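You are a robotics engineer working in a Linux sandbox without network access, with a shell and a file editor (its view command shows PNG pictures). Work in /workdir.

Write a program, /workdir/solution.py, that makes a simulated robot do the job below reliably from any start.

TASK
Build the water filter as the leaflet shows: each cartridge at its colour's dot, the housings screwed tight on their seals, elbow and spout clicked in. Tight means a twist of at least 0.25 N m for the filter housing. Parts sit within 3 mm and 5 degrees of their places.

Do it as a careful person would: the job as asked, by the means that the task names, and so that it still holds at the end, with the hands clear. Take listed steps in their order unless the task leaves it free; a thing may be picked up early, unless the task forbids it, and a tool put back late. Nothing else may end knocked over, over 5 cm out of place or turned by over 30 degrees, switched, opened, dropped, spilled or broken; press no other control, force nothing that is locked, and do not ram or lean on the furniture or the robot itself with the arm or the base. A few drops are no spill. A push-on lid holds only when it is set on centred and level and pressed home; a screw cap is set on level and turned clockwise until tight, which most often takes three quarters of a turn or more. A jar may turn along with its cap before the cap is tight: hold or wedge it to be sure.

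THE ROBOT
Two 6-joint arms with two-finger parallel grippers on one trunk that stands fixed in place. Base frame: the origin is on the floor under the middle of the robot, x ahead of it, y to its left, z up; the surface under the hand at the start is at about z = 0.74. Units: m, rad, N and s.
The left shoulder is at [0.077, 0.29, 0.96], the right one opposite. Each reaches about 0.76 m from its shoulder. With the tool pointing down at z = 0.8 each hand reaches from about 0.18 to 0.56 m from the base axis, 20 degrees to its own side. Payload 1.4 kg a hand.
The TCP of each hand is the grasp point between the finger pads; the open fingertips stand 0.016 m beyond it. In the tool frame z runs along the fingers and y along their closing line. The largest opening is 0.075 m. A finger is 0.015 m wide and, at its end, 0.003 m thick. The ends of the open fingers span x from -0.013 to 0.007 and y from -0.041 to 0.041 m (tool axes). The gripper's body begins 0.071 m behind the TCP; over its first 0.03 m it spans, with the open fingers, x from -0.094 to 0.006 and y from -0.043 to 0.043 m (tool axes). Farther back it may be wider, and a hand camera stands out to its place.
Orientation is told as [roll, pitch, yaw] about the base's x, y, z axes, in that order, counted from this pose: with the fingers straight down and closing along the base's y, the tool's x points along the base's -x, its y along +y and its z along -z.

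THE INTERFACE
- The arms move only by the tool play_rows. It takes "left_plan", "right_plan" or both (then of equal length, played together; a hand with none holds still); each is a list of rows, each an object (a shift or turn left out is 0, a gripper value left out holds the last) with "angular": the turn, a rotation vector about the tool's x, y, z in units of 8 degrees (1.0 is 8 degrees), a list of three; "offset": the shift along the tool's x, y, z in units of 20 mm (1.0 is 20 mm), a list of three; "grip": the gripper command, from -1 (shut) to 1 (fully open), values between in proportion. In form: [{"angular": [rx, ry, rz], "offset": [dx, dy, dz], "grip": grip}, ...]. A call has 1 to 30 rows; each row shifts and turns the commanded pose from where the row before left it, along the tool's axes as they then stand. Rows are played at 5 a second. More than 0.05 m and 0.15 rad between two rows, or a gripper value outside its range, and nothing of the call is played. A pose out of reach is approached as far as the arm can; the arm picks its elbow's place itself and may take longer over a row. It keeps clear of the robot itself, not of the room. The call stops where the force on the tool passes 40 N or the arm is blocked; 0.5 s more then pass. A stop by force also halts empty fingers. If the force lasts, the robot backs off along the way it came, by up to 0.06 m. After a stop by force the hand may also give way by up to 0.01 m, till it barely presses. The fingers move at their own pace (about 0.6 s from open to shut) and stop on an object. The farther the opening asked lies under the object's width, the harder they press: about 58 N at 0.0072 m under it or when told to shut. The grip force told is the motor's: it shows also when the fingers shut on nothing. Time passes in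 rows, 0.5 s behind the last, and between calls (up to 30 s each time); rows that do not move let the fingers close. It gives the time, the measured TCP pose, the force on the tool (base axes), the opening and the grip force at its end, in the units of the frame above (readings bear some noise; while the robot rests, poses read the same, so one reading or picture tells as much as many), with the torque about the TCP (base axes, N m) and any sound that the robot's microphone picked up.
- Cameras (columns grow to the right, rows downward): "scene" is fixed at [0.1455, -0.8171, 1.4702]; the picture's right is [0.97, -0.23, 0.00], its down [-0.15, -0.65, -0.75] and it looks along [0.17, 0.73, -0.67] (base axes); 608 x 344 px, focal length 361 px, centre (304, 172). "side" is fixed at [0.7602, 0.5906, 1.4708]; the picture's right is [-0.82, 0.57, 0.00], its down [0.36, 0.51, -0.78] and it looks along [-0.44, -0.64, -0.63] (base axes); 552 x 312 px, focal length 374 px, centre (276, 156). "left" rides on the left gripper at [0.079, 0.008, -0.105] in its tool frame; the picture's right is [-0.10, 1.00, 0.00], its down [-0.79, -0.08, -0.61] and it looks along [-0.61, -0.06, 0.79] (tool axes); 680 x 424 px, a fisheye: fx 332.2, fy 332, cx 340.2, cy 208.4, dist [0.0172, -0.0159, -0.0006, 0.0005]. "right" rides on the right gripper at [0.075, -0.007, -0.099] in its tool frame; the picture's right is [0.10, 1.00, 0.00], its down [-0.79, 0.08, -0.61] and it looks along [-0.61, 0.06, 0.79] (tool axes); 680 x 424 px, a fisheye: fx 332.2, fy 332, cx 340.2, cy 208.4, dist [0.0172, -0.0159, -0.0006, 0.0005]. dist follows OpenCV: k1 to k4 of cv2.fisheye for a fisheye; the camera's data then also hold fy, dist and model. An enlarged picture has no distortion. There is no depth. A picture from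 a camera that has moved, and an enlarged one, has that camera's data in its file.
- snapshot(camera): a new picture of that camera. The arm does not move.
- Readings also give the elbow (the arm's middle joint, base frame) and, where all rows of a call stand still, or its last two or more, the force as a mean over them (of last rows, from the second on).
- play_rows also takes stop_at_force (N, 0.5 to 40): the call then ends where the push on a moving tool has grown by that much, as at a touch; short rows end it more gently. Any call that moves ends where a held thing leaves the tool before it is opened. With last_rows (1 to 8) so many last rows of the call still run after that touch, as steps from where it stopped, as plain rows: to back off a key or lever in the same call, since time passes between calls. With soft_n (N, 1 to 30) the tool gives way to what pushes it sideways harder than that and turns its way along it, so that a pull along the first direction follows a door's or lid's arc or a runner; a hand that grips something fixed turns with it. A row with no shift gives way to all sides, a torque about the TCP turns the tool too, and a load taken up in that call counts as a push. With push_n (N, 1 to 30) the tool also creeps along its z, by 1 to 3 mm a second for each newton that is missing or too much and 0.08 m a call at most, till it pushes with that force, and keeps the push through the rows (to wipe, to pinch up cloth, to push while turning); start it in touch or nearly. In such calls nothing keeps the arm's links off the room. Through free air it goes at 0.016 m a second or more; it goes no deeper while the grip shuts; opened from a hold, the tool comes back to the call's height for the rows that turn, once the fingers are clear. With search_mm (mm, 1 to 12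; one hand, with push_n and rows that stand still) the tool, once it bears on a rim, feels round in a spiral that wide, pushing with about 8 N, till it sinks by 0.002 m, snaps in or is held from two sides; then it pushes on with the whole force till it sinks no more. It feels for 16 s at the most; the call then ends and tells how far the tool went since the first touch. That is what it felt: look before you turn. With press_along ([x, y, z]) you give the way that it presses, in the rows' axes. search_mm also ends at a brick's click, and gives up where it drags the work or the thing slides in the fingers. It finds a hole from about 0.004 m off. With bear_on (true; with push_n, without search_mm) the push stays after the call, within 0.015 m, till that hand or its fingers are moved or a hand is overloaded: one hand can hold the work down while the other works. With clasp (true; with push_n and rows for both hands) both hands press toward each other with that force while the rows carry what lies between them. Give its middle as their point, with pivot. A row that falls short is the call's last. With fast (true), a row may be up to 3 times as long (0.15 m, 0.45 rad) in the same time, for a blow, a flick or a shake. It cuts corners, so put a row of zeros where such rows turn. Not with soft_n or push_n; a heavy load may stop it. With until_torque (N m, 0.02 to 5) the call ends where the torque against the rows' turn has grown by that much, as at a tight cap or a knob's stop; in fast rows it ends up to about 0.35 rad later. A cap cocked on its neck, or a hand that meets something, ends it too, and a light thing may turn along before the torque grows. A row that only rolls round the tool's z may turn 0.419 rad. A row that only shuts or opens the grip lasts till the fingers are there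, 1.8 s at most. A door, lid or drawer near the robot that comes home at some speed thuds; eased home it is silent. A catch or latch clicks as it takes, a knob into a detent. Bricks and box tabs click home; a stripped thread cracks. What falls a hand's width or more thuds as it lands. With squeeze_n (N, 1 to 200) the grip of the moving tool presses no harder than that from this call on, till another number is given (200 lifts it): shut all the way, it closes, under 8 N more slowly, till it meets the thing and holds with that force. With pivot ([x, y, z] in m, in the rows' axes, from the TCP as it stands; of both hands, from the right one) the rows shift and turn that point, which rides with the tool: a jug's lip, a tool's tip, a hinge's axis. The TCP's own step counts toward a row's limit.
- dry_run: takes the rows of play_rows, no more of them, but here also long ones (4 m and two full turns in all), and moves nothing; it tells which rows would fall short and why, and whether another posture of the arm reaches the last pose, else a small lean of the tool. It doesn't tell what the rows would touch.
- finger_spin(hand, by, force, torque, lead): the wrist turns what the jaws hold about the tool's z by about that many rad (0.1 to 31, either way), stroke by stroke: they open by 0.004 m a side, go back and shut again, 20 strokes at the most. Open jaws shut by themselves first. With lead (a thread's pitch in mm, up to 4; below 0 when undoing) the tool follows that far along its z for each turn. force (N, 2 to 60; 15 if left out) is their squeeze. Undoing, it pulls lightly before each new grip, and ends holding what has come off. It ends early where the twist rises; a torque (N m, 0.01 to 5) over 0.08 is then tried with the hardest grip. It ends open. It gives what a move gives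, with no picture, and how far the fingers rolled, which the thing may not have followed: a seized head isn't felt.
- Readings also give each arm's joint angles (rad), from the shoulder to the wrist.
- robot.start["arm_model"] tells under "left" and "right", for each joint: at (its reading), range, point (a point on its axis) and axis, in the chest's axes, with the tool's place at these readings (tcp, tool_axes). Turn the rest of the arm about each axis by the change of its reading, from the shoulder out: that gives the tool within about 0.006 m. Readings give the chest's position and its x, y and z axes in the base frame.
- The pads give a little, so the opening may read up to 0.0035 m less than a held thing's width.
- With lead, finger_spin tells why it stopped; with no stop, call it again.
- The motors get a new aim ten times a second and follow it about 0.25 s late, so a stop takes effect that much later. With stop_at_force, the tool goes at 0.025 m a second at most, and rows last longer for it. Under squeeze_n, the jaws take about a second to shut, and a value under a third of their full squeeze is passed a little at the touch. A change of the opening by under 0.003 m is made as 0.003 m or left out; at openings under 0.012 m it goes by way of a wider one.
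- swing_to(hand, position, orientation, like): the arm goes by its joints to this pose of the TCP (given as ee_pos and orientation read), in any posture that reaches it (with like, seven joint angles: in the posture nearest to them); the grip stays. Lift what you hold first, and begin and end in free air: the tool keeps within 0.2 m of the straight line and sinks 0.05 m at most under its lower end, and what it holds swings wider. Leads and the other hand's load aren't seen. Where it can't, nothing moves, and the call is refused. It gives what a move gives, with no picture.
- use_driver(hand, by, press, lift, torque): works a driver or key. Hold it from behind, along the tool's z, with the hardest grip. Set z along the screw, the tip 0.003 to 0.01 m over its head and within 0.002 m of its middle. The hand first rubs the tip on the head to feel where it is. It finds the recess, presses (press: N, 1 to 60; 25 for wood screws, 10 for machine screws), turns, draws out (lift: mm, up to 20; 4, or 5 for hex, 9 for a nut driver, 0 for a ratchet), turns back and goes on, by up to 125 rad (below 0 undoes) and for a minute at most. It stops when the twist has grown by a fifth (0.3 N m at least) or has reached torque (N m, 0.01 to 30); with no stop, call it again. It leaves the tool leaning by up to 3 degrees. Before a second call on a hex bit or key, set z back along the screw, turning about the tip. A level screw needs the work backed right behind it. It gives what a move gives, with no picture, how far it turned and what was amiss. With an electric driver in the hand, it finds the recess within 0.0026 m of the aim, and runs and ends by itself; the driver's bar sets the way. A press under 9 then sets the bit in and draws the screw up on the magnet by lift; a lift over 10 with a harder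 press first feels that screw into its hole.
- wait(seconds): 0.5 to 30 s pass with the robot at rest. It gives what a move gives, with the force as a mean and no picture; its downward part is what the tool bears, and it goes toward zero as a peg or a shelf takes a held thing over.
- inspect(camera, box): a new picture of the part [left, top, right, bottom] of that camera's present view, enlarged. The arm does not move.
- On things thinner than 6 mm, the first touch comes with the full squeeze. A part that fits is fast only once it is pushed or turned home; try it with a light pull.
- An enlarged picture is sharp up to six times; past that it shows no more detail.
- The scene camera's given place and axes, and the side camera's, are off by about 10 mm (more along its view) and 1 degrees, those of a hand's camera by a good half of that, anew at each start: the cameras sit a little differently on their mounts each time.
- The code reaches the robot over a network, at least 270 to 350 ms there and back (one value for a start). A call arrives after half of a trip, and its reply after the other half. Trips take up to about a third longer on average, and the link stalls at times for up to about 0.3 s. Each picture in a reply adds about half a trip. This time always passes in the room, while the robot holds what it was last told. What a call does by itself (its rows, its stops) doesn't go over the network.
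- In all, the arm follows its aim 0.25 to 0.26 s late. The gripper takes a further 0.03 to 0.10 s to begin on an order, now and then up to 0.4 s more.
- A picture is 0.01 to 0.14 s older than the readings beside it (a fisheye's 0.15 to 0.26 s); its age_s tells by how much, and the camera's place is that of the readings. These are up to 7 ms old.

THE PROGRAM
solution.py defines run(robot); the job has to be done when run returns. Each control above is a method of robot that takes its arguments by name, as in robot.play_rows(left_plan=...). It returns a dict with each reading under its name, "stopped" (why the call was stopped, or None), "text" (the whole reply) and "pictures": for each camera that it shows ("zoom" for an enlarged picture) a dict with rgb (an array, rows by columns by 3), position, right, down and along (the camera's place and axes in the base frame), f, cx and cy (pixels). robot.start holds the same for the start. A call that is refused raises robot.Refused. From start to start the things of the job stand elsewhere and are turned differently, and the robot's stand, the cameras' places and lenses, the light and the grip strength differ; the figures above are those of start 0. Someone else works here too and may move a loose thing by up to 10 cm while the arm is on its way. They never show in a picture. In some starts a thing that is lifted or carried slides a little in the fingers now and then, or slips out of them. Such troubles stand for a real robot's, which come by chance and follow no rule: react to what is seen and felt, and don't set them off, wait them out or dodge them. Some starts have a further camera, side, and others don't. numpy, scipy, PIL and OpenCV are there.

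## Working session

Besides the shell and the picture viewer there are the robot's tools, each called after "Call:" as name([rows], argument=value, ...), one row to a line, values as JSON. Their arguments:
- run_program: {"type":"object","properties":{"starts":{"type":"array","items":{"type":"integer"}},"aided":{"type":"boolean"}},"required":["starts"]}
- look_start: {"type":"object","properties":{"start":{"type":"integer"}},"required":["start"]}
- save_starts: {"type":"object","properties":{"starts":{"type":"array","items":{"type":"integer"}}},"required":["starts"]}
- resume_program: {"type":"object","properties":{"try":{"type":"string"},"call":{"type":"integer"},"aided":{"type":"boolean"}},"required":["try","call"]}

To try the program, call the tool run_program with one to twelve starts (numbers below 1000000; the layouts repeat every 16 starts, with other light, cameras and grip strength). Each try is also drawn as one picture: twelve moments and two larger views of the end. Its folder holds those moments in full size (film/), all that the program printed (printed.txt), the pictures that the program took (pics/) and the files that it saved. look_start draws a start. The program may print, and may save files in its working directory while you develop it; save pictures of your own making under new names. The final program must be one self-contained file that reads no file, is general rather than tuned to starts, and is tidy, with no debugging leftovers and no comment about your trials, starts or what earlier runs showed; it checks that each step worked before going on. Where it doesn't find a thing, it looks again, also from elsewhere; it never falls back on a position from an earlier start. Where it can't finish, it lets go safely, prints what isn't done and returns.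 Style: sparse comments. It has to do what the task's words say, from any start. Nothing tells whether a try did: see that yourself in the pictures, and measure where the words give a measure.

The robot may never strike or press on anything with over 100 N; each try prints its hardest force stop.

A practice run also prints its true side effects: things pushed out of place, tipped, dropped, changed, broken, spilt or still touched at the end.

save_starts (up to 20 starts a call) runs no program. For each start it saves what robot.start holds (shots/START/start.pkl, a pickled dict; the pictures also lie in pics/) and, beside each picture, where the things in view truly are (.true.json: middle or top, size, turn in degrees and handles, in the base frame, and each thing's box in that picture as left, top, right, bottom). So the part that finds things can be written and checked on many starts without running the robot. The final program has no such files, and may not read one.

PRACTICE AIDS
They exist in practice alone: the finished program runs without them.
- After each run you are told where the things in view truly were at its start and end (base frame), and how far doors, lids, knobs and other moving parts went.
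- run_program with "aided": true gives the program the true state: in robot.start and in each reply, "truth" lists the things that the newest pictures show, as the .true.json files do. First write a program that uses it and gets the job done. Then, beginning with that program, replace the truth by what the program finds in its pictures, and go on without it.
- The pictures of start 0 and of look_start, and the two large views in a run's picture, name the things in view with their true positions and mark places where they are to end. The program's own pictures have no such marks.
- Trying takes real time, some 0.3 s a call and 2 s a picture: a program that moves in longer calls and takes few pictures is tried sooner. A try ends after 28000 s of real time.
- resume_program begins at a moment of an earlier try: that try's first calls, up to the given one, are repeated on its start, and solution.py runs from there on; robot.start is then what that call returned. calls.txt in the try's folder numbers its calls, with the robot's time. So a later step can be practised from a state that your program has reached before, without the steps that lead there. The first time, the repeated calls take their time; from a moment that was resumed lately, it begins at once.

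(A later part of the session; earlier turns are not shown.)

```bash
cd /workdir; cat src/a_core.py src/e_arm.py src/e_parts.py
```

```text
from itertools import islice

import cv2
import numpy as np
from scipy.ndimage import maximum_filter1d, minimum_filter1d
from scipy.spatial.transform import Rotation

TABLE = 0.74
EX, EY, EZ = np.eye(3)
DOWN = np.diag([-1.0, 1.0, -1.0])
HANDS = ('left', 'right')


# ---------------------------------------------------------------- geometry

def unit(v):
    v = np.asarray(v, float)
    return v / (np.linalg.norm(v, axis=-1, keepdims=True) + 1e-12)


def norm(v):
    return float(np.linalg.norm(v))


def dot(a, b):
    return (a * b).sum(-1)


def rot(v):
    v = np.asarray(v, float)
    if v.ndim == 1:
        return cv2.Rodrigues(v.reshape(3, 1))[0]
    return Rotation.from_rotvec(v.reshape(-1, 3)).as_matrix().reshape(v.shape + (3,))


def rotvec(R):
    return Rotation.from_matrix(R[..., :3, :3]).as_rotvec()


def pose(R=None, p=(0, 0, 0)):
    R, p = np.eye(3) if R is None else np.asarray(R, float), np.asarray(p, float)
    T = np.zeros(np.broadcast_shapes(R.shape[:-2], p.shape[:-1]) + (4, 4))
    T[..., :3, :3], T[..., :3, 3], T[..., 3, 3] = R, p, 1
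    return T


def shift(p):
    return pose(None, p)


def spin(angle, axis=EZ):
    return pose(rot(np.asarray(angle, float)[..., None] * axis))


def inv(T):
    R = np.swapaxes(T[..., :3, :3], -1, -2)
    return pose(R, -(R @ T[..., :3, 3:])[..., 0])


def apply(T, p):
    """Points under a pose; several poses put their index first."""
    p = np.asarray(p, float)
    turned = p @ np.swapaxes(T[..., :3, :3], -1, -2)
    return turned + (T[..., :3, 3] if p.ndim == 1 else T[..., None, :3, 3])


def wrap(a):
    return (a + np.pi) % (2 * np.pi) - np.pi


def nudge(x):
    """A pose from a shift and a rotation vector."""
    return pose(rot(x[3:6]), x[:3])


def frame(z, x, p=(0, 0, 0)):
    """The pose with this z axis whose x axis lies nearest to x."""
    z = unit(z)
    y = unit(np.cross(z, x))
    x = np.cross(y, z)
    return pose(np.stack(np.broadcast_arrays(x, y, z), -1), p)


def tool_down(p, yaw=0.0, pitch=0.0):
    """Fingers down; a positive pitch swings them forward, away from the camera."""
    return shift(p) @ spin(yaw) @ spin(pitch, -EY) @ pose(DOWN)


def blend(A, B, t):
    t = np.asarray(t, float)[..., None]
    R = A[:3, :3] @ rot(t * rotvec(A[:3, :3].T @ B[:3, :3]))
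    return pose(R, A[:3, 3] + t * (B[:3, 3] - A[:3, 3]))


def gap(A, B):
    """Distance and angle between two poses."""
    return norm(A[:3, 3] - B[:3, 3]), norm(rotvec(A[:3, :3].T @ B[:3, :3]))


def angle_about(axis, a, b):
    return np.arctan2(dot(axis, np.cross(a, b)), dot(a, b) - dot(axis, a) * dot(axis, b))


def turned(v, axis, angle):
    c, s = np.cos(angle)[..., None], np.sin(angle)[..., None]
    return v * c + np.cross(axis, v) * s + axis * dot(axis, v)[..., None] * (1 - c)


def ramp(x, low, high):
    return np.clip((x - low) / (high - low), 0, 1)


def grid(*values):
    return [g.ravel() for g in np.meshgrid(*values, indexing='ij')]


class Chain:
    """Kinematics of one arm: a yaw, three parallel pitches and a two-axis wrist."""
    USED = [0, 1, 3, 4, 5, 6]

    def __init__(self, model, chest):
        pick = lambda key: np.array(model[key], float)[self.USED]
        self.q0, self.limits = pick('at'), pick('range')
        self.point = apply(chest, pick('point'))
        self.axis = unit(pick('axis') @ chest[:3, :3].T)
        R = Rotation.from_matrix(np.array(model['tool_axes']).T).as_matrix()
        self.home = chest @ pose(R, model['tcp'])
        self.wrist = self.point[5] + self.axis[5] * (self.axis[5] @ (self.point[4] - self.point[5]))

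    def frames(self, q):
        out, T = [], np.eye(4)
        for i in range(6):
            R = rot((q[..., i, None] - self.q0[i]) * self.axis[i])
            T = T @ pose(R, self.point[i] - R @ self.point[i])
            out.append(T)
        return out

    def fk(self, q):
        return self.frames(np.asarray(q, float))[-1] @ self.home

    def axes(self, q):
        """A point on each joint's axis, and the axis."""
        F = np.stack(self.frames(q), -3)
        turn = lambda v: (F[..., :3, :3] @ v[:, :, None])[..., 0]
        return turn(self.point) + F[..., :3, 3], turn(self.axis)

    def jacobian(self, q, at):
        points, axes = self.axes(q)
        return np.hstack([np.cross(axes, at - points), axes]).T

    def ik(self, T):
        """Elbow-up joint angles; not a number where the pose is too far away."""
        ax, pt, n = self.axis, self.point, self.axis[1]
        G = T @ inv(self.home)
        wrist = apply(G, self.wrist) - pt[0]
        yaw = angle_about(ax[0], self.wrist - pt[0], wrist)
        wrist, z, x = (turned(v, ax[0], -yaw) for v in (wrist, G[..., :3, :3] @ ax[5], G[..., :3, :3] @ ax[4]))
        sense = np.sign(np.cross(ax[4], ax[5]) @ n)
        side = sense * (np.arcsin(np.clip(z @ n, -1, 1)) - np.arcsin(ax[5] @ n))
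        total = angle_about(n, turned(ax[5], ax[4], side), z)
        roll = angle_about(ax[5], ax[4], turned(turned(x, n, -total), ax[4], -side))
        flat = lambda v: v - n * dot(n, v)[..., None]
        goal = flat(wrist + pt[0] + turned(pt[3] - self.wrist, n, total) - pt[1])
        upper, fore = flat(pt[2] - pt[1]), flat(pt[3] - pt[2])
        c = (dot(goal, goal) - upper @ upper - fore @ fore) / (2 * norm(upper) * norm(fore))
        bend = angle_about(n, upper, fore)
        elbow = np.sign(bend) * np.arccos(np.where(np.abs(c) > 1, np.nan, c)) - bend
        lift = angle_about(n, upper + turned(fore, n, elbow), goal)
        d = np.stack([yaw, lift, elbow, total - lift - elbow, side, roll], -1)
        mid = self.limits.mean(1)
        return mid + wrap(self.q0 + d - mid)

    def margin(self, q):
        """Least distance of a joint from its end (rad); negative where out of reach."""
        room = np.minimum(q - self.limits[:, 0], self.limits[:, 1] - q) - [0, 0, 0.45, 0, 0.15, 0]
        return np.nan_to_num(room.min(-1), nan=-1.0)


# ---------------------------------------------------------------- the arms

OPEN = 0.075
BAND = np.array([3.3, 12.5, 9, 9.5, 6, 5.5]) * 1e-3
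STIFFNESS = np.array([80.0, 80, 80, 10, 10, 10])
FRICTION = BAND * STIFFNESS
FLEX = np.array([0, 0.3, 0.3, 5, 5, 5]) * 1e-3
BACKLASH = np.array([2.5, 1.5, 0.4, 0.4, 1.0, 0.5]) * 1e-3

# Balls round the links: the link, its place before and over the shoulder with all joints at zero, radius.
LINK_BALLS = np.array([
    [0, -0.02, -0.04, 0.05], [0, 0, 0, 0.05], [1, 0, 0.07, 0.045], [1, 0, 0.14, 0.045], [1, 0, 0.2, 0.048],
    [1, 0, 0.264, 0.058], [2, -0.05, 0.28, 0.052], [2, -0.06, 0.34, 0.043], [2, -0.06, 0.4, 0.043],
    [2, -0.06, 0.455, 0.043], [2, -0.06, 0.509, 0.048], [3, -0.085, 0.545, 0.038], [3, -0.112, 0.583, 0.044],
    [3, -0.06, 0.583, 0.044]])
LINK_MASS = np.array([0, 0, 0.3, 0.3, 0.3, 0.3, 0.2, 0.2, 0.2, 0.2, 0.2, 0.2, 0.25, 0.4])
# Balls in a finger: x, distance behind its inner face, z, radius.
FINGER_BALLS = np.array([[x, y, z, r] for z, y, r, xs in (
    (0.0135, 0.001, 0.0025, (0.004, -0.0035)), (0.005, 0.0015, 0.0032, (0.003, -0.005, -0.012)),
    (-0.004, 0.003, 0.004, (0.002, -0.009, -0.02)), (-0.015, 0.0045, 0.005, (0.001, -0.013, -0.027)),
    (-0.027, 0.008, 0.007, (-0.001, -0.018, -0.035)), (-0.042, 0.012, 0.01, (-0.004, -0.027, -0.05)),
    (-0.06, 0.016, 0.013, (-0.006, -0.033, -0.06, -0.085))) for x in xs])
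BODY_BALLS = np.array(
    [[x, y, -0.082, 0.014] for x in np.linspace(-0.083, -0.005, 5) for y in (-0.032, 0.032)]
    + [[x, y, -0.086, 0.017] for x in (-0.079, -0.044, -0.009) for y in (-0.011, 0.011)]
    + [[-0.044, 0, -0.12, 0.042], [0.008, 0, -0.128, 0.016], [0.034, 0, -0.128, 0.016], [0.06, 0, -0.128, 0.016],
       [0.091, 0, -0.121, 0.032]])


def hand_balls(width):
    balls = np.vstack([FINGER_BALLS, FINGER_BALLS * [1, -1, 1, 1], BODY_BALLS])
    side = np.repeat([0.5, -0.5, 0], [len(FINGER_BALLS)] * 2 + [len(BODY_BALLS)])
    return balls[:, :3] + (side * width)[..., None] * EY, balls[:, 3]


class Arm:
    """One arm: its readings, its commanded joints, and how its true joints differ from the read ones."""

    def __init__(self, name, start):
        self.name, self.side = name, 1 if name == 'left' else -1
        self.chest = pose(Rotation.from_matrix(np.array(start['chest axes']).T).as_matrix(), start['chest position'])
        self.model = start['arm_model'][name]
        self.chain = self.motors = Chain(self.model, self.chest)
        zero = self.chain.frames(np.zeros(6))
        shoulder = apply(zero[1], self.chain.point[1])
        self.links = [(int(k), apply(inv(zero[int(k)]), shoulder + self.chest[:3, :3] @ [x, 0, z]))
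                      for k, x, z, _ in LINK_BALLS]
        self.offset, self.trim, self.flex, self.backlash = np.zeros(6), np.zeros(6), FLEX, BACKLASH
        self.read(start)
        self.lens = View(start['pictures'][name])
        self.mount = inv(self.chain.fk(self.reading)) @ self.lens.T
        self.aim, self.sense, self.torque = self.reading.copy(), np.zeros(6), np.zeros(6)
        self.held, self.grasp, self.span = None, None, 0.0

    def read(self, reply):
        q = np.array(reply[self.name + '_joint angles'])[Chain.USED]
        R = Rotation.from_euler('xyz', reply[self.name + '_orientation']).as_matrix() @ DOWN
        T = self.motors.fk(q)
        weight = np.array([3.0, 3.0, 3.0, 0.8, 0.8, 0.8]) * 1e3
        J = self.motors.jacobian(q, T[:3, 3]) * weight[:, None]
        miss = np.r_[reply[self.name + '_ee_pos'] - T[:3, 3], rotvec(R @ T[:3, :3].T)] * weight
        self.reading = q + np.linalg.solve(J.T @ J + np.eye(6) * 1e6, J.T @ miss)
        self.width = reply[self.name + '_gripper_width']
        self.force = np.array(reply[self.name + '_force'])
        self.moment = np.array(reply[self.name + '_moment'])

    def footing(self, x):
        """A small move of the whole arm about its foot."""
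        return shift(self.motors.point[0]) @ nudge(x) @ shift(-self.motors.point[0])

    def link_places(self, frames):
        return np.stack([apply(frames[k], p) for k, p in self.links], -2)

    def weight_torque(self, q):
        frames = self.chain.frames(q)
        hand = apply(frames[-1] @ self.chain.home, [-0.035, 0, -0.09])
        places = np.concatenate([self.link_places(frames), hand[..., None, :]], -2)
        borne = np.r_[LINK_MASS, 0.75] * (np.r_[LINK_BALLS[:, 0], 5] >= np.arange(6)[:, None])
        points, axes = self.chain.axes(q)
        lever = borne @ places - borne.sum(1)[:, None] * points
        return dot(np.cross(lever, -9.81 * EZ), axes)

    def error(self, q, sense):
        """sense: the way that each joint last moved. The trim holds near the posture in which it was measured."""
        return self.offset + self.trim + self.flex * (self.weight_torque(q) - self.torque) - self.backlash * sense

    @property
    def q(self):
        return self.reading + self.error(self.reading, self.sense)

    @property
    def T(self):
        return self.chain.fk(self.q)

    def balls(self, q, width=None, load=None):
        """Middles and radii of the balls round the links, the hand and its load."""
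        hand, radii = hand_balls(self.width if width is None else width)
        if load is None and self.held:
            load = self.held.balls_from(self.grasp)
        if load is not None and len(load):
            hand, radii = np.vstack([hand, load[:, :3]]), np.r_[radii, load[:, 3]]
        frames = self.chain.frames(q)
        places = np.concatenate([self.link_places(frames), apply(frames[-1] @ self.chain.home, hand)], -2)
        return places, np.r_[LINK_BALLS[:, 3], radii]


# ---------------------------------------------------------------- the room

class Solid:
    """A box (three half sizes) or a cylinder along z (radius and half length)."""

    def __init__(self, T, half):
        self.T, self.half = T, np.asarray(half, float)

    def moved(self, T):
        return Solid(T @ self.T, self.half)

    def distance(self, p):
        local = np.abs((p - self.T[:3, 3]) @ self.T[:3, :3])
        if len(self.half) == 2:
            local = np.stack([np.hypot(local[..., 0], local[..., 1]), local[..., 2]], -1)
        d = local - self.half
        return np.sqrt((np.maximum(d, 0) ** 2).sum(-1)) + np.minimum(d.max(-1), 0)


def box(low, high):
    low, high = np.asarray(low, float), np.asarray(high, float)
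    return Solid(shift((low + high) / 2), (high - low) / 2)


def rod(a, b, r):
    a, b = np.asarray(a, float), np.asarray(b, float)
    return Solid(frame(b - a, [0.3, 0.9, 0.1], (a + b) / 2), [r, norm(b - a) / 2])


def ball_gaps(a, ra, b, rb):
    """Least gap between two sets of balls, for each pose."""
    square = dot(a, a)[..., :, None] + dot(b, b)[..., None, :] - 2 * a @ np.swapaxes(b, -1, -2)
    return (np.sqrt(np.maximum(square, 0)) - ra[:, None] - rb).min((-1, -2))


def arm_gaps(a, ra, b, rb):
    """The same for the two arms, whose links the robot keeps farther apart than their hands."""
    padded = lambda r: r + 0.013 * (np.arange(len(r)) < len(LINK_BALLS))
    return ball_gaps(a, padded(ra), b, padded(rb))


def solid_gaps(places, radii, solids, far=0.05):
    """Least gap between balls and the table or these solids, for each pose."""
    flat, r = places.reshape(-1, 3), np.broadcast_to(radii, places.shape[:-1]).ravel()
    least = np.minimum(flat[:, 2] - r - TABLE, far)
    square = dot(flat, flat)
    for solid in solids:
        c = solid.T[:3, 3]
        near = np.flatnonzero(square - 2 * flat @ c + c @ c < (norm(solid.half) + r + far) ** 2)
        least[near] = np.minimum(least[near], solid.distance(flat[near]) - r[near])
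    return least.reshape(places.shape[:-1]).min(-1)


TRUNK = [box([-0.08, -0.455, 0.795], [0.17, 0.455, 0.868]), rod([-0.04, 0, 0.86], [-0.04, 0, 1.7], 0.04)]


class Space:
    """The free room of one arm among solids and the other arm."""

    def __init__(self, arm, solids, other=None, width=None, load=None):
        self.arm, self.solids, self.width, self.load = arm, TRUNK + list(solids), width, load
        self.other = other

    def clearance(self, q):
        q = np.atleast_2d(q)
        out = np.full(len(q), -1.0)
        reachable = np.flatnonzero(self.arm.chain.margin(q) > 0.02)
        for part in np.array_split(reachable, len(reachable) // 400 + 1):
            if not len(part):
                continue
            places, radii = self.arm.balls(q[part], self.width, self.load)
            least = solid_gaps(places[:, 4:], radii[4:], self.solids)
            hand = len(LINK_BALLS)
            least = np.minimum(least, ball_gaps(places[:, hand:], radii[hand:], places[:, :9], radii[:9]))
            if self.other is not None:
                least = np.minimum(least, arm_gaps(places, radii, *self.other))
            out[part] = least
        return out

    def clearance_at(self, T):
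        return self.clearance(self.arm.chain.ik(T))

    def passable(self, a, b, need):
        """need: the clearance wanted at a, on the way, and at b."""
        length = joint_length(b - a)
        t = np.linspace(0, 1, int(length / 0.015) + 3)
        wanted = np.minimum(need[1], np.minimum(need[0] + 0.15 * t * length, need[2] + 0.15 * (1 - t) * length))
        q = a + t[:, None] * (b - a)
        return all((self.clearance(q[k::4]) >= wanted[k::4]).all() for k in (2, 0, 1, 3) if k < len(q))

    def route(self, a, b, rng, room=0.02):
        """Joint waypoints of a free way from a to b, or None."""
        ends = self.clearance(np.array([a, b])) - 0.002
        nodes = np.array([a, b])
        blocked, checked = set(), set()
        for batch in range(4):
            need = np.r_[ends, np.full(len(nodes) - 2, room)]
            cost = joint_length(nodes[:, None] - nodes) + 0.03
            for _ in range(150):
                for i, j in blocked:
                    cost[i, j] = cost[j, i] = np.inf
                way = shortest_way(cost)
                if way is None:
                    break
                for i, j in zip(way[:-1], way[1:]):
                    if (i, j) in checked:
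                        continue
                    if not self.passable(nodes[i], nodes[j], (need[i], room, need[j])):
                        blocked.add((i, j))
                        break
                    checked.add((i, j))
                else:
                    return nodes[way]
            nodes = np.vstack([nodes, self.detours(a, b, rng, room + 0.005, batch)])
        return None

    def detours(self, a, b, rng, room, wider):
        chain, n = self.arm.chain, 120
        t = np.clip(rng.uniform(-0.4, 1.4, (n, 1)), 0, 1)
        T = chain.fk(a + t * (b - a) + rng.normal(0, 0.08 * wider, (n, 6)))
        T[:, :3, 3] += (rng.normal(0, 0.02 + 0.02 * wider, (n, 3)) + EZ * rng.uniform(0, 0.16, (n, 1))
                        - T[:, :3, 2] * rng.uniform(0, 0.08, (n, 1)))
        q = chain.ik(T)
        return q[self.clearance(q) >= room][:14 + 8 * wider]


def joint_length(dq):
    return np.sqrt(((dq * [0.5, 0.5, 0.4, 0.25, 0.2, 0.15]) ** 2).sum(-1))


def shortest_way(cost):
    """Nodes from the first to the second."""
    total, before = cost[0].copy(), np.zeros(len(cost), int)
    for _ in range(4):
        through = total[:, None] + cost
        better = through.min(0) < total - 1e-9
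        before[better], total[better] = through.argmin(0)[better], through.min(0)[better]
    if not np.isfinite(total[1]):
        return None
    way = [1]
    while way[-1]:
        way.append(int(before[way[-1]]))
    return way[::-1]


# ---------------------------------------------------------------- the things

def upright(z=0.0):
    return shift([0, 0, TABLE + z])


def lying(middle, height, side=1, slope=0.0):
    """On its side, with this point of it over the origin."""
    return upright(height) @ spin(side * np.pi / 2, EX) @ spin(slope, EX) @ shift(-np.asarray(middle, float))


def pinches(points, closing, along, angles, depths, width, cost=0.0):
    """Holds that close along one axis: rows of the tool's pose in the part's frame, the width, and a cost.

    At angle 0 the fingers point against along; depth is how far beyond the TCP the point lies.
    """
    points, along = np.atleast_2d(points), np.asarray(along, float)
    k, angle, depth = grid(np.arange(len(points)), np.radians(angles), depths)
    poses = frame(-along, np.cross(closing, -along), points[k]) @ spin(angle, EY) @ shift(0.001 * EX - depth[:, None] * EZ)
    return np.c_[poses.reshape(-1, 16), np.full(len(k), width), np.asarray(cost + 0.0 * k) + 25 * np.maximum(depth, 0)]


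class Holds:
    def __init__(self, *rows):
        self.rows = np.vstack(rows)
        self.poses, self.width, self.cost = self.rows[:, :16].reshape(-1, 4, 4), self.rows[:, 16], self.rows[:, 17]

    def moved(self, T):
        return Holds(np.c_[(T @ self.poses).reshape(-1, 16), self.rows[:, 16:]])

    def costing(self, cost):
        return Holds(np.c_[self.rows[:, :17], cost])


class Thing:
    """Something in the room: T is its pose, or None while it isn't known.

    rests: the poses in which it can lie at the origin, each with how far it may be turned either way.
    """
    solids, rests, colour, reach, sure = [], [], None, 0.03, 0.6

    def __init__(self, name):
        self.name, self.T, self.mounted = name, None, False

    @property
    def middle(self):
        return apply(inv(self.rests[0][0]), [0, 0, self.rests[0][0][2, 3]])


class Leaflet(Thing):
    SLOPE, WIDE, LONG = 0.63, 0.21, 0.327
    CARD = spin(SLOPE, EY)
    solids = [box([0, -WIDE, 0], [0.004, WIDE, LONG]).moved(CARD), box([0.03, -WIDE, 0], [0.3, WIDE, 0.03])]
    rests, reach = [(upright(), 0.7)], 0.21

    def outline(self, eye):
        o, t = Outline(eye), np.linspace(0.02, 0.98, 40)[:, None]
        up = self.CARD[:3, 2]
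        o.add(EY * self.WIDE * (2 * t - 1), EY, -up, LIGHT)
        for side in (1, -1):
            o.add(side * self.WIDE * EY + up * self.LONG * t[:24], up, side * EY, ANY)
        return o.table()


class Rest(Thing):
    coloured = [box([-0.125, y, 0], [0.125, y + 0.009, 0.009]) for y in (-0.019, 0.01)]
    solids = coloured + [box([x, -0.01, 0], [x + 0.012, 0.01, 0.012]) for x in (-0.125, 0.113)]
    rests, reach, colour = [(upright(), np.pi / 2)], 0.13, 'wood'

    def outline(self, eye):
        o = Outline(eye)
        for y, side in ((0.019, 1), (0.01, -1), (-0.01, 1), (-0.019, -1)):
            z = 0.001 if side * (eye[1] - y) > 0 else 0.0085
            o.add([[x, y, z] for x in np.linspace(-0.11, 0.11, 16)], EX, side * EY, WOOD)
            for end in (1, -1):
                z = 0.001 if end * eye[0] > 0.125 else 0.0085
                o.add([[0.125 * end, y - side * d, z] for d in (0.002, 0.004)], EY, end * EX, WOOD)
        return o.table()


class Part(Thing):
    """A thing to fit: its z axis points up once it is in place, from its lower end."""
    round, squeeze, play, room, lean, foot = True, 40, 0.016, 0.0005, np.eye(4), 0.008

    def balls_from(self, grasp):
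        return np.hstack([apply(inv(grasp), self.balls[:, :3]), self.balls[:, 3:]])


def ball_ring(z, radius, r, n):
    a = np.arange(n) * 2 * np.pi / n
    return np.stack(np.broadcast_arrays((radius - r) * np.cos(a), (radius - r) * np.sin(a), z, r), 1)


def ball_row(a, b, r):
    places = np.linspace(a, b, int(norm(np.subtract(b, a)) / (1.3 * r)) + 2)
    return np.hstack([places, np.full((len(places), 1), r)])


class Seal(Part):
    OUTER, INNER, HIGH = 0.0285, 0.0245, 0.004
    balls = ball_ring(HIGH / 2, OUTER, 0.002, 16)
    solids = [rod(a[:3], b[:3], 0.002) for a, b in zip(balls, np.roll(balls, 1, 0))]
    rests, colour, coloured = [(upright(0.009), 0), (upright(), 0)], 'red', solids
    holds = Holds(*(pinches([0.0265, 0, 0.002], side * EX, EZ, range(-50, 25, 5), [0.0105, 0.012], 0.004) for side in (1, -1)))
    squeeze, play, rise, foot = 15, 0.011, 0.035, 0.02
    HELD = np.array([0.0265, 0, 0.002])
    lean = shift(HELD) @ spin(-0.19, EY) @ shift(-HELD)

    def outline(self, eye):
        o = Outline(eye)
        o.rim(EZ * (self.HIGH - 0.0003), self.OUTER, EZ, RED, 40)
        o.rim(EZ * 0.0003, self.OUTER, -EZ, RED, 40)
        for z, side in zip((self.HIGH - 0.0003, 0.0003), ('near', 'far') if eye[2] > 0 else ('far', 'near')):
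            o.circle(EZ * z, self.INNER, RED, 40, EZ, side, hole=True)
        return o.table()


class Cartridge(Part):
    RADIUS, LONG = 0.0189, 0.098
    solids = [rod(0 * EZ, LONG * EZ, RADIUS)]
    balls = np.vstack([ball_row(EZ * RADIUS, EZ * (LONG - RADIUS), RADIUS), ball_ring(0.006, RADIUS, 0.006, 6),
                       ball_ring(LONG - 0.006, RADIUS, 0.006, 6)])
    rests, reach = [(upright(), 0), (lying(EZ * LONG / 2, RADIUS), np.pi / 2)], 0.055
    holds = Holds(*(pinches(EZ * z, EX, EZ, range(-180, 180, 10), [0.0, 0.006], 2 * 0.0189, cost)
                    for z, cost in ((0.078, 0), (0.086, 0.1), (0.06, 0.2), (0.035, 0.5), (0.018, 0.5))))
    rise, foot, shade = 0.03, RADIUS, None

    def outline(self, eye):
        o, tint = Outline(eye), GREEN if self.shade == 'green' else ANY
        o.flanks(0 * EZ, EZ * self.LONG, self.RADIUS, tint, 16)
        for z, axis in ((0, -EZ), (self.LONG, EZ)):
            o.rim(EZ * z, self.RADIUS, axis, tint, 28, ANY)
            if unit(eye - EZ * z) @ axis > 0.3:
                o.circle(EZ * z, 0.0087, ANY, 14)
        return o.table()


class Housing(Part):
    COLLAR, COLLAR_TOP, RADIUS, LONG = 0.0292, 0.02, 0.028, 0.117
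    solids = [rod(EZ * COLLAR_TOP, EZ * LONG, RADIUS), rod(0 * EZ, EZ * COLLAR_TOP, COLLAR)]
    balls = np.vstack([ball_row(EZ * COLLAR, EZ * (LONG - RADIUS), RADIUS), ball_ring(0.008, COLLAR, 0.008, 8),
                       ball_ring(LONG - 0.009, RADIUS, 0.009, 8)])
    rests = [(lying(EZ * LONG / 2, 0.0287, 1, 0.012), np.pi / 2), (lying(EZ * LONG / 2, 0.0287, -1, -0.012), np.pi / 2),
             (upright(), 0), (upright(LONG) @ spin(np.pi, EX), 0)]
    colour, coloured, reach = 'clear', solids[:1], 0.07
    holds = Holds(*(pinches(EZ * z, EX, EZ, range(-180, 180, 10), [0.0, 0.007], 2 * 0.028, cost)
                    for z, cost in ((0.095, 0), (0.075, 0.1), (0.055, 0.3), (0.035, 0.5))))
    rise, foot = 0.12, COLLAR

    def outline(self, eye):
        o, top = Outline(eye), EZ * self.COLLAR_TOP
        o.rim(0 * EZ, self.COLLAR, -EZ, ANY, 36, ANY)
        o.rim(top, self.COLLAR, EZ, LIGHT, 36, ANY)
        o.flanks(0 * EZ, top, self.COLLAR, ANY, 4)
        o.solid(EZ * 0.001, top, self.COLLAR - 0.002)
        if unit(eye - top)[2] > 0.2:
            o.circle(top, 0.0247, ANY, 20)
        o.faint = True
        o.flanks(top, EZ * 0.112, self.RADIUS, ANY, 18)
        if unit(eye - EZ * self.LONG)[2] > 0.55:
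            o.rim(EZ * 0.112, self.RADIUS, EZ, ANY, 28)
        else:
            o.rim(EZ * self.LONG, 0.0248, EZ, ANY, 28)
        return o.table()


STEM_R, STEM_LONG = 0.005, 0.018


class Elbow(Part):
    RADIUS, LONG, BRANCH, OUTLET = 0.008, 0.046, 0.037, 0.022
    solids = [rod(EZ * STEM_LONG, EZ * LONG, RADIUS), rod(0 * EZ, EZ * STEM_LONG, STEM_R),
              rod(EZ * BRANCH, [OUTLET + 0.002, 0, BRANCH], RADIUS)]
    balls = np.vstack([ball_row(EZ * STEM_R, EZ * STEM_LONG, STEM_R), ball_row(EZ * 0.025, EZ * 0.039, RADIUS),
                       ball_row([0.008, 0, BRANCH], [0.017, 0, BRANCH], RADIUS)])
    rests = [(lying([0.008, 0, 0.023], 0.008, side), np.pi) for side in (1, -1)]
    round, colour, coloured = False, 'blue', solids
    holds = Holds(
        *(pinches(EZ * z, side * axis, EZ, range(-180, 180, 10), [0.003, 0.007, 0.01], width, cost)
          for side in (1, -1) for z, axis, width, cost in ((0.036, EY, 0.016, 0), (0.024, EX, 0.016, 0.3),
                                                         (0.008, EX, 0.01, 0.6), (0.008, EY, 0.01, 0.6))),
        *(pinches([0.008, 0, 0.037], side * EX, EZ, range(-180, 180, 10), [0.003, 0.007, 0.01], 0.032, 0.2)
          for side in (1, -1)))
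    rise = 0.03

    def outline(self, eye):
        o, fork, r = Outline(eye), EZ * self.BRANCH, self.RADIUS
        for a, b, radius, n in ((EZ * 0.0015, EZ * STEM_LONG, STEM_R, 8), (EZ * STEM_LONG, EZ * 0.045, r, 10),
                                (fork + EX * 0.003, fork + EX * self.OUTLET, r, 8)):
            o.flanks(a, b, radius, BLUE, n)
            o.solid(a, b, radius - 0.0003)
        o.solid(fork, fork + EX * (self.OUTLET + 0.002), 0.006)
        o.rim(0 * EZ, 0.0038, -EZ, BLUE, 12)
        o.rim(EZ * STEM_LONG, r, -EZ, BLUE, 16)
        o.rim(EZ * self.LONG, 0.006, EZ, BLUE, 14)
        o.rim(fork + EX * self.OUTLET, r, EX, BLUE, 16)
        return o.table()


class Spout(Part):
    TUBE, COLLAR, BEND, STRAIGHT = 0.006, 0.0075, 0.042, 0.141
    ARC = EX * BEND + EZ * STRAIGHT + turned(-EX * BEND, EY, np.linspace(0, np.pi, 25)[:, None].ravel())
    NOZZLE = EX * 2 * BEND + EZ * np.array([[0.12], [0.131]])
    PIECES = [(EZ * 0.03, EZ * STRAIGHT, TUBE), (EZ * 0.001, EZ * STEM_LONG, STEM_R), (EZ * STEM_LONG, EZ * 0.03, COLLAR),
              (NOZZLE[0], NOZZLE[1], COLLAR), (NOZZLE[1], ARC[-1], TUBE), *zip(ARC[:-1:4], ARC[4::4], [TUBE] * 6)]
    solids = [rod(*piece) for piece in PIECES]
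    balls = np.vstack([ball_row(EZ * STEM_R, EZ * STEM_LONG, STEM_R), ball_row(EZ * 0.025, EZ * STRAIGHT, COLLAR),
                       np.c_[ARC[2::2], [TUBE] * 12], np.c_[NOZZLE + EZ * 0.004, [COLLAR] * 2]])
    rests = [(lying([0.042, 0, 0.095], 0.007, side, 0.01 * side), np.pi) for side in (1, -1)]
    round, reach, sure = False, 0.11, 0.5
    holds = Holds(*(pinches(EZ * z, turned(EX, EZ, a), EZ, range(-150, 160, 10), [0.004, 0.0105], 0.012, cost)
                    for a in np.radians(np.arange(0, 360, 30)) for z, cost in ((0.045, 0), (0.07, 0.1), (0.1, 0.3), (0.13, 0.5))))
    rise = 0.03

    def outline(self, eye):
        o = Outline(eye)
        for z in (STEM_LONG, 0.03):
            o.circle(EZ * z, self.COLLAR, ANY, 12, side='near')
        o.faint = True
        for (a, b, r), n in zip(self.PIECES, (24, 8, 4, 3, 2)):
            o.flanks(a, b, r, ANY, n)
            o.solid(a, b, r - 0.0005)
        for a, b in zip(self.ARC[:-1], self.ARC[1:]):
            o.flanks(a, b, self.TUBE, ANY, 1)
        o.rim(0 * EZ, 0.004, -EZ, ANY, 12)
        o.rim(self.NOZZLE[0], self.COLLAR, -EZ, ANY, 12)
        return o.table()


class Base(Thing):
    solids = ([box(-PLATE * [1, 1, 0], PLATE)] + [rod(p, p + EZ * PORT_TOP, PORT_R) for p in PORTS.values()]
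              + [rod(p, p + EZ * z, r) for p in SEATS for z, r in ((BOSS_TOP, BOSS_R), (PEG_TOP, PEG_R))])
    rests, reach = [(upright(), np.pi / 2)], 0.185

    def outline(self, eye):
        return base_outline(eye)
```

```bash
cd /workdir; cat src/f_rig.py src/g_cal.py src/h_job.py
```

```text
# ---------------------------------------------------------------- moving

class Trouble(Exception):
    """A step did not go as planned."""


class Stopped(Trouble):
    """The robot ended a move, at a force or torque or at a slip."""


class Lost(Trouble):
    """A thing is not where it was taken to be."""


class Rig:
    """The robot's controls, in terms of true poses."""

    def __init__(self, robot):
        self.robot = robot
        self.left, self.right = self.arms = [Arm(name, robot.start) for name in HANDS]
        self.rng = np.random.default_rng(1)
        self.heard = ''

    def other(self, arm):
        return self.right if arm is self.left else self.left

    def call(self, control, **arguments):
        try:
            reply = getattr(self.robot, control)(**arguments)
        except self.robot.Refused as refusal:
            raise Trouble(f'{control} was refused: {refusal}')
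        if 'left_ee_pos' in reply:
            for arm in self.arms:
                arm.read(reply)
        return reply

    def rows(self, arm, aims):
        T = arm.chain.fk(np.vstack([arm.aim, aims]))
        steps = inv(T[:-1]) @ T[1:]
        return [{'offset': (D[:3, 3] / 0.02).tolist(), 'angular': (rotvec(D) / np.radians(8)).tolist()}
                for D in steps]

    def split(self, arm, aims, step, turn):
        """The same way in rows that are no longer than this."""
        out, last = [], arm.aim
        for aim in aims:
            T = arm.chain.fk(np.linspace(last, aim, 9))
            D = inv(T[:-1]) @ T[1:]
            size = max(np.linalg.norm(D[:, :3, 3], axis=1).max() / step, np.linalg.norm(rotvec(D), axis=1).max() / turn)
            out.extend(np.linspace(last, aim, int(8 * size) + 2)[1:])
            last = aim
        return np.array(out)

    def play(self, arm, aims, step=0.035, turn=0.135, **options):
        """Commands these joint angles one after the other."""
        aims = self.split(arm, aims, step, turn)
        for first in range(0, len(aims), 30):
            part = aims[first:first + 30]
            reply = self.call('play_rows', **{arm.name + '_plan': self.rows(arm, part)}, **options)
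            arm.aim = part[-1]
            if reply['stopped']:
                arm.aim, arm.sense, arm.torque = arm.reading.copy(), np.zeros(6), np.zeros(6)
                raise Stopped(f"the {arm.name} arm was stopped: {reply['stopped']}")
            if 'out of reach' in reply['text']:
                arm.aim = arm.reading + np.clip(arm.aim - arm.reading, -BAND, BAND)
                raise Trouble(f'the {arm.name} arm fell short')
        return reply

    def follow(self, arm, way, free=True, torque=0.0, **options):
        """Goes along true joint angles, leading each joint by its friction and by the torque that it is to give.

        free: nothing is touched, so what the arm falls short by is made up for in the next move.
        """
        way = np.atleast_2d(way)
        if np.isnan(way).any():
            raise Trouble(f'a pose is out of reach of the {arm.name} arm')
        aims, last = [], arm.q
        for q, arm.torque in zip(way, np.broadcast_to(torque, way.shape)):
            moved = np.abs(q - last) > 0.0015
            arm.sense, last = np.where(moved, np.sign(q - last), arm.sense), np.where(moved, q, last)
            aims.append(q - arm.error(q, arm.sense) + arm.sense * BAND + arm.torque / STIFFNESS)
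        reply = self.play(arm, aims, **options)
        if free:
            arm.aim = arm.aim + 0.6 * np.clip(arm.q - way[-1], -0.04, 0.04)
        return reply

    def line(self, arm, goal, step=0.012, turn=0.1, **options):
        start = arm.T
        distance, angle = gap(start, goal)
        n = int(max(distance / step, angle / turn)) + 1
        return self.follow(arm, arm.chain.ik(blend(start, goal, np.arange(1, n + 1) / n)), **options)

    def settle(self, arm, goal, way, within=0.001, point=(0, 0, 0), tries=4):
        """Comes up to a pose along this way again and again, till this point of the tool is where goal has it."""
        q, aim = arm.chain.ik(goal), apply(goal, point)
        run_up = q - arm.chain.ik(shift(-0.005 * way) @ goal)
        run_up = np.where(run_up < 0, -1, 1) * np.maximum(np.abs(run_up), BAND)
        for _ in range(tries):
            miss = apply(arm.T, point) - aim
            if norm(miss - 0.6 * way * (way @ miss)) < within and gap(arm.T, goal)[1] < 0.015:
                break
            self.follow(arm, q - run_up * np.array([[1], [1], [0.5], [0]]))
        return norm(apply(arm.T, point) - aim)

    def grip(self, arm, width, squeeze=200):
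        row = {'grip': float(np.clip(2 * width / OPEN - 1, -1, 1))}
        return self.call('play_rows', **{arm.name + '_plan': [row]}, squeeze_n=squeeze)

    def look(self, arm, at=None, size=0.1):
        """A picture of the hand's camera; with at, enlarged to show size metres round that point."""
        camera = arm.T @ arm.mount
        if at is None:
            pic = self.call('snapshot', camera=arm.name)['pictures'][arm.name]
        else:
            p = apply(inv(camera), at)
            half = np.clip(arm.lens.f[0] * np.arctan(size / norm(p)), 40, 190)
            middle = np.clip(arm.lens.pixel(p), half, [arm.lens.w - half, arm.lens.h - half])
            part = [int(round(v)) for v in np.r_[middle - half, middle + half]]
            pic = self.call('inspect', camera=arm.name, box=part)['pictures']['zoom']
        view = View(pic)
        view.arm, view.reading, view.sense, view.width, view.T = arm, arm.reading, arm.sense, arm.width, camera
        block_gripper(view, inv(arm.mount), arm.width)
        other = self.other(arm)
        block_gripper(view, inv(camera) @ other.T, other.width)
        places, radii = other.balls(other.q, load=np.zeros((0, 4)))
        block_balls(view, places[radii > 0.014], radii[radii > 0.014])
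        return view


# ---------------------------------------------------------------- calibration

def flat_move(x):
    """A shift along the table and a turn about the upright."""
    return pose(rot(EZ * x[2]), (x[0], x[1], 0))


def root(info):
    values, vectors = np.linalg.eigh(info)
    return np.sqrt(np.maximum(values, 0))[:, None] * vectors.T


def twist(T):
    return np.concatenate([T[..., :3, 3], rotvec(T)], -1)


def fit_mount(arm, views):
    """Where the camera sits on the hand, from the outline of the open fingers."""
    tool = inv(arm.mount)
    for view in views:
        view.blocked[:] = 9
    terms = [(v, lambda eye, v=v: finger_outline(eye, v.width), lambda x: nudge(x) @ tool) for v in views]
    fits = []
    for depth in (0.0, -0.007, 0.007):
        fit = Fit(terms, [0.006] * 3 + [0.006] * 3, [0, 0, depth, 0, 0, 0])
        fit.coarse(40, together=True)
        fits.append(fit.refine((10, 8, 6, 4, 3, 2)))
    best = max(fits, key=lambda fit: fit.share)
    arm.mount = inv(nudge(best.x) @ tool)
    arm.fingers = arm.mount.copy(), best.info / len(views) + np.diag(best.spread ** -2)
    for view in views:
        block_gripper(view, inv(arm.mount), view.width)
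    return best.share


def camera_pose(view):
    arm = view.arm
    return arm.chain.fk(view.reading + arm.error(view.reading, view.sense)) @ arm.mount


def sight_base(view, base, doubt=1.0):
    """The base's pose in one camera's frame, with the fit that tells how sure it is."""
    X = inv(camera_pose(view)) @ base
    fit = Fit([(view, base_outline, lambda x: nudge(x) @ X)], np.array([0.008] * 3 + [0.05] * 3) * doubt)
    if doubt > 0.3:
        fit.coarse(40 * doubt, 3)
    fit.refine((10, 8, 6, 4, 3, 2, 2) if doubt > 0.3 else (5, 4, 3, 2, 2))
    return nudge(fit.x) @ X, fit


def calibrate(arms, sightings, base):
    """Joint errors, camera mounts and the base's pose that best explain (view, base in camera, info)."""
    per_arm = np.r_[[0.012] * 3, 0.035, 0.035, 0.045, 1e-6, 0.0007, 0.0007, [0.003] * 3,
                    0.0015, 0.0015, 0.002, 0.004, 0.004, 1e-6, [0.01] * 6, [0.0008] * 6]
    spread = np.r_[per_arm, per_arm, 0.05, 0.05, 0.3]
    floor = np.diag([0.0004] * 3 + [0.002] * 3) ** 2
    sets = []
    for arm in arms:
        own = [s for s in sightings if s[0].arm is arm]
        q = np.array([s[0].reading for s in own]).reshape(-1, 6)
        weights = [root(np.linalg.inv(np.linalg.inv(s[2] + 100 * np.eye(6)) + floor)) for s in own]
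        sense, found = np.array([s[0].sense for s in own]), np.array([s[1] for s in own])
        sets.append((q, arm.weight_torque(q) if own else q, sense, found, np.array(weights)))

    def misses(x):
        prior, seen = [(x / spread)[-3:]], [np.zeros((0, 6))]
        for arm, e, (q, torque, sense, found, weights) in zip(arms, x[:-3].reshape(2, -1), sets):
            prior += [e[:18] / per_arm[:18], root(arm.fingers[1]) @ e[18:24], e[24:] / per_arm[24:]]
            if len(q):
                true = q + e[:6] + (FLEX + e[6:12]) * torque - (BACKLASH + e[24:]) * sense
                tool = arm.footing(e[12:18]) @ arm.motors.fk(true)
                X = nudge(e[18:24]) @ inv(tool @ arm.fingers[0]) @ base @ flat_move(x[-3:])
                seen.append((weights @ twist(X @ inv(found))[..., None])[..., 0])
        return np.concatenate(prior), np.vstack(seen)

    x = np.zeros(len(spread))
    for scale in (1e5, 1e3, 100, 30, 15, 15):
        prior, r = misses(x)
        flat = lambda prior, seen: np.r_[prior, (seen / np.sqrt(1 + dot(r, r) / scale)[:, None]).ravel()]
        J = np.stack([(flat(*misses(x + d)) - flat(prior, r)) * 1e3 for d in np.diag(spread * 1e-3)], 1)
        x = x - spread * np.linalg.solve(J.T @ J, J.T @ flat(prior, r))
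    for arm, e in zip(arms, x[:-3].reshape(2, -1)):
        arm.offset, arm.flex, arm.backlash = e[:6], FLEX + e[6:12], np.maximum(BACKLASH + e[24:], 0)
        arm.mount = arm.fingers[0] @ inv(nudge(e[18:24]))
        arm.chain = Chain(arm.model, arm.footing(e[12:18]) @ arm.chest)
    return base @ flat_move(x[-3:])


# ---------------------------------------------------------------- looking and getting about

WORK_AREA = np.stack(grid(np.arange(0.18, 0.72, 0.04), np.arange(-0.62, 0.63, 0.04), [TABLE + 0.02]), 1)
UNSEEN = [box([0.15, -1, 0.7], [0.9, 1, 0.865]),
          Solid(shift([0.57, 0, TABLE]) @ spin(0.63, EY) @ shift([0.2, 0, 0.17]), [0.2, 0.6, 0.17])]


class Cell(Rig):
    """The robot among the things that it knows of."""

    def __init__(self, robot):
        super().__init__(robot)
        self.things, self.unseen = [], UNSEEN

    def solids(self, skip=()):
        known = [t for t in self.things if t.T is not None and t not in skip and all(a.held is not t for a in self.arms)]
        return self.unseen + [s.moved(t.T) for t in known for s in t.solids]

    def parked(self, arm):
        return arm.chain.ik(tool_down([0.27, 0.43 * arm.side, 1.06], 0.4 * arm.side, 0.3))

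    def space(self, arm, skip=(), alone=False, berth=0.0, **shape):
        """alone: as it is once the other arm is parked; berth: more room for that arm."""
        other = self.other(arm)
        places, radii = other.balls(self.parked(other) if alone else other.q)
        return Space(arm, self.solids(skip), (places, radii + berth), **shape)

    def go(self, arm, q, skip=(), make_way=True):
        """Takes the arm through free air to these joint angles."""
        space, other = self.space(arm, skip), self.other(arm)
        if joint_length(q - arm.q) > 0.12:
            arm.trim = np.zeros(6)
        in_way = arm_gaps(*arm.balls(q), *space.other) < 0.02
        way = None if in_way and make_way else space.route(arm.q, q, self.rng)
        if way is None and make_way and joint_length(other.q - self.parked(other)) > 0.03:
            self.park(other)
            return self.go(arm, q, skip, False)
        if way is None:
            way = space.route(arm.q, q, self.rng, room=0.008)
        if way is None:
            raise Trouble(f'no free way for the {arm.name} arm')
        legs = [np.linspace(a, b, int(joint_length(b - a) / 0.1) + 2)[1:] for a, b in zip(way[:-1], way[1:])]
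        self.follow(arm, np.vstack([np.vstack([leg, leg[-1]]) for leg in legs]))

    def park(self, arm):
        if joint_length(arm.q - self.parked(arm)) > 0.03:
            self.go(arm, self.parked(arm), make_way=False)

    def viewpoints(self, space, targets, near, far, low=0.15, count=250):
        """Joint angles of free poses whose camera looks at one of the targets, and the cameras' poses."""
        arm, rng, n = space.arm, self.rng, 30 * count
        targets = np.atleast_2d(targets)
        up, azimuth = rng.uniform(low, 1, n), rng.uniform(-np.pi, np.pi, n)
        back = np.stack([np.sqrt(1 - up ** 2) * np.cos(azimuth), np.sqrt(1 - up ** 2) * np.sin(azimuth), up], 1)
        eye = targets[rng.integers(len(targets), size=n)] + back * rng.uniform(near, far, (n, 1))
        cameras = frame(-back, rng.normal(size=(n, 3)), eye) @ spin(-0.22, EX)
        q = arm.chain.ik(cameras @ inv(arm.mount))
        keep = np.flatnonzero((arm.chain.margin(q) > 0.06) & (np.abs(q[:, 0]) < 1.4))[:2 * count]
        keep = keep[space.clearance(q[keep]) > 0.025][:count]
        return q[keep], cameras[keep]

    def scan(self, cells, count, near=0.28, far=0.4):
        """Pictures that show these places, each from several sides."""
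        options, shown = [], []
        for arm in self.arms:
            if arm.held:
                continue
            q, cameras = self.viewpoints(self.space(arm, alone=True), cells, near, far, low=0.6)
            block_gripper(arm.lens, inv(arm.mount), OPEN)
            p = apply(inv(cameras), cells)
            depth = np.linalg.norm(p, axis=-1)
            ray = unit(cameras[:, None, :3, 3] - cells)
            worth = arm.lens.clear(arm.lens.pixel(p), depth) * np.minimum(1, near / depth) ** 2 * ray[..., 2]
            sides = np.maximum(0, 0.35 + ray[..., :2] @ np.array([[1, -1, 0, 0], [0, 0, 1, -1]]))
            options += [(arm, each) for each in q]
            shown.append(worth[..., None] * sides)
        shown, total, chosen = np.concatenate(shown), 0, []
        for _ in range(min(count, len(options))):
            both = total + shown
            best = (np.sqrt(both).sum((1, 2)) + 2 * np.sqrt(both.sum(2)).sum(1)).argmax()
            total, shown[best] = both[best], 0
            chosen.append(options[best])
        return self.visit(chosen)

    def visit(self, stops, at=None, size=0.1):
        """A picture from each of these (arm, joint angles) that can be got to."""
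        views = []
        for arm in self.arms:
            own = [q for a, q in stops if a is arm]
            while own:
                q = own.pop(int(np.argmin([joint_length(q - arm.q) for q in own])))
                try:
                    self.go(arm, q)
                except Trouble:
                    continue
                views.append(self.look(arm, at, size))
        return views

    def calibrate(self, views):
        """Finds the base, and learns from its pictures where the hands and their cameras truly are."""
        for arm in self.arms:
            own = [v for v in views if v.arm is arm]
            fit_mount(arm, own[:6])
        base, sightings = None, {}
        for attempt in range(4):
            for view in views:
                view.T = camera_pose(view)
            if base is None:
                base = find_base(views)
            if base is None:
                views += self.scan(WORK_AREA[np.abs(WORK_AREA[:, 1]) < 0.3], 4)
                continue
            base = self.learn(views, sightings, base)
            wanted = [(arm, q) for arm in self.arms for q in self.new_postures(arm, base, sightings)]
            if not wanted:
                break
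            views += self.visit(wanted)
            base = self.learn(views, sightings, base)
        if base is None:
            raise Trouble('the base was not found')
        for view in views:
            view.T = camera_pose(view)
        return base

    def learn(self, views, sightings, base):
        for doubt in (1.0, 0.5):
            for view in views:
                view.T = camera_pose(view)
                if view not in sightings and shown_points(view, base, base_outline) > 70:
                    X, fit = sight_base(view, base, doubt)
                    if fit.share > 0.65 and fit.count > 70:
                        sightings[view] = view, X, fit.info
            base = calibrate(self.arms, list(sightings.values()), base)
        return base

    def new_postures(self, arm, base, sightings):
        """Looks at the base from postures unlike those that it was seen from."""
        known = [view.reading for view in sightings if view.arm is arm]
        if len(known) >= 8:
            return []
        q, _ = self.viewpoints(self.space(arm, alone=True), apply(base, SEATS + EZ * 0.03), 0.2, 0.32, low=0.5)
        chosen = []
        for _ in range(min(9 - len(known), len(q))):
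            apart = np.linalg.norm((q[:, None] - np.array(known + chosen + [arm.q])) * [1, 1, 1, 1, 1, 0.5], axis=-1)
            chosen.append(q[apart.min(1).argmax()])
        return chosen
```

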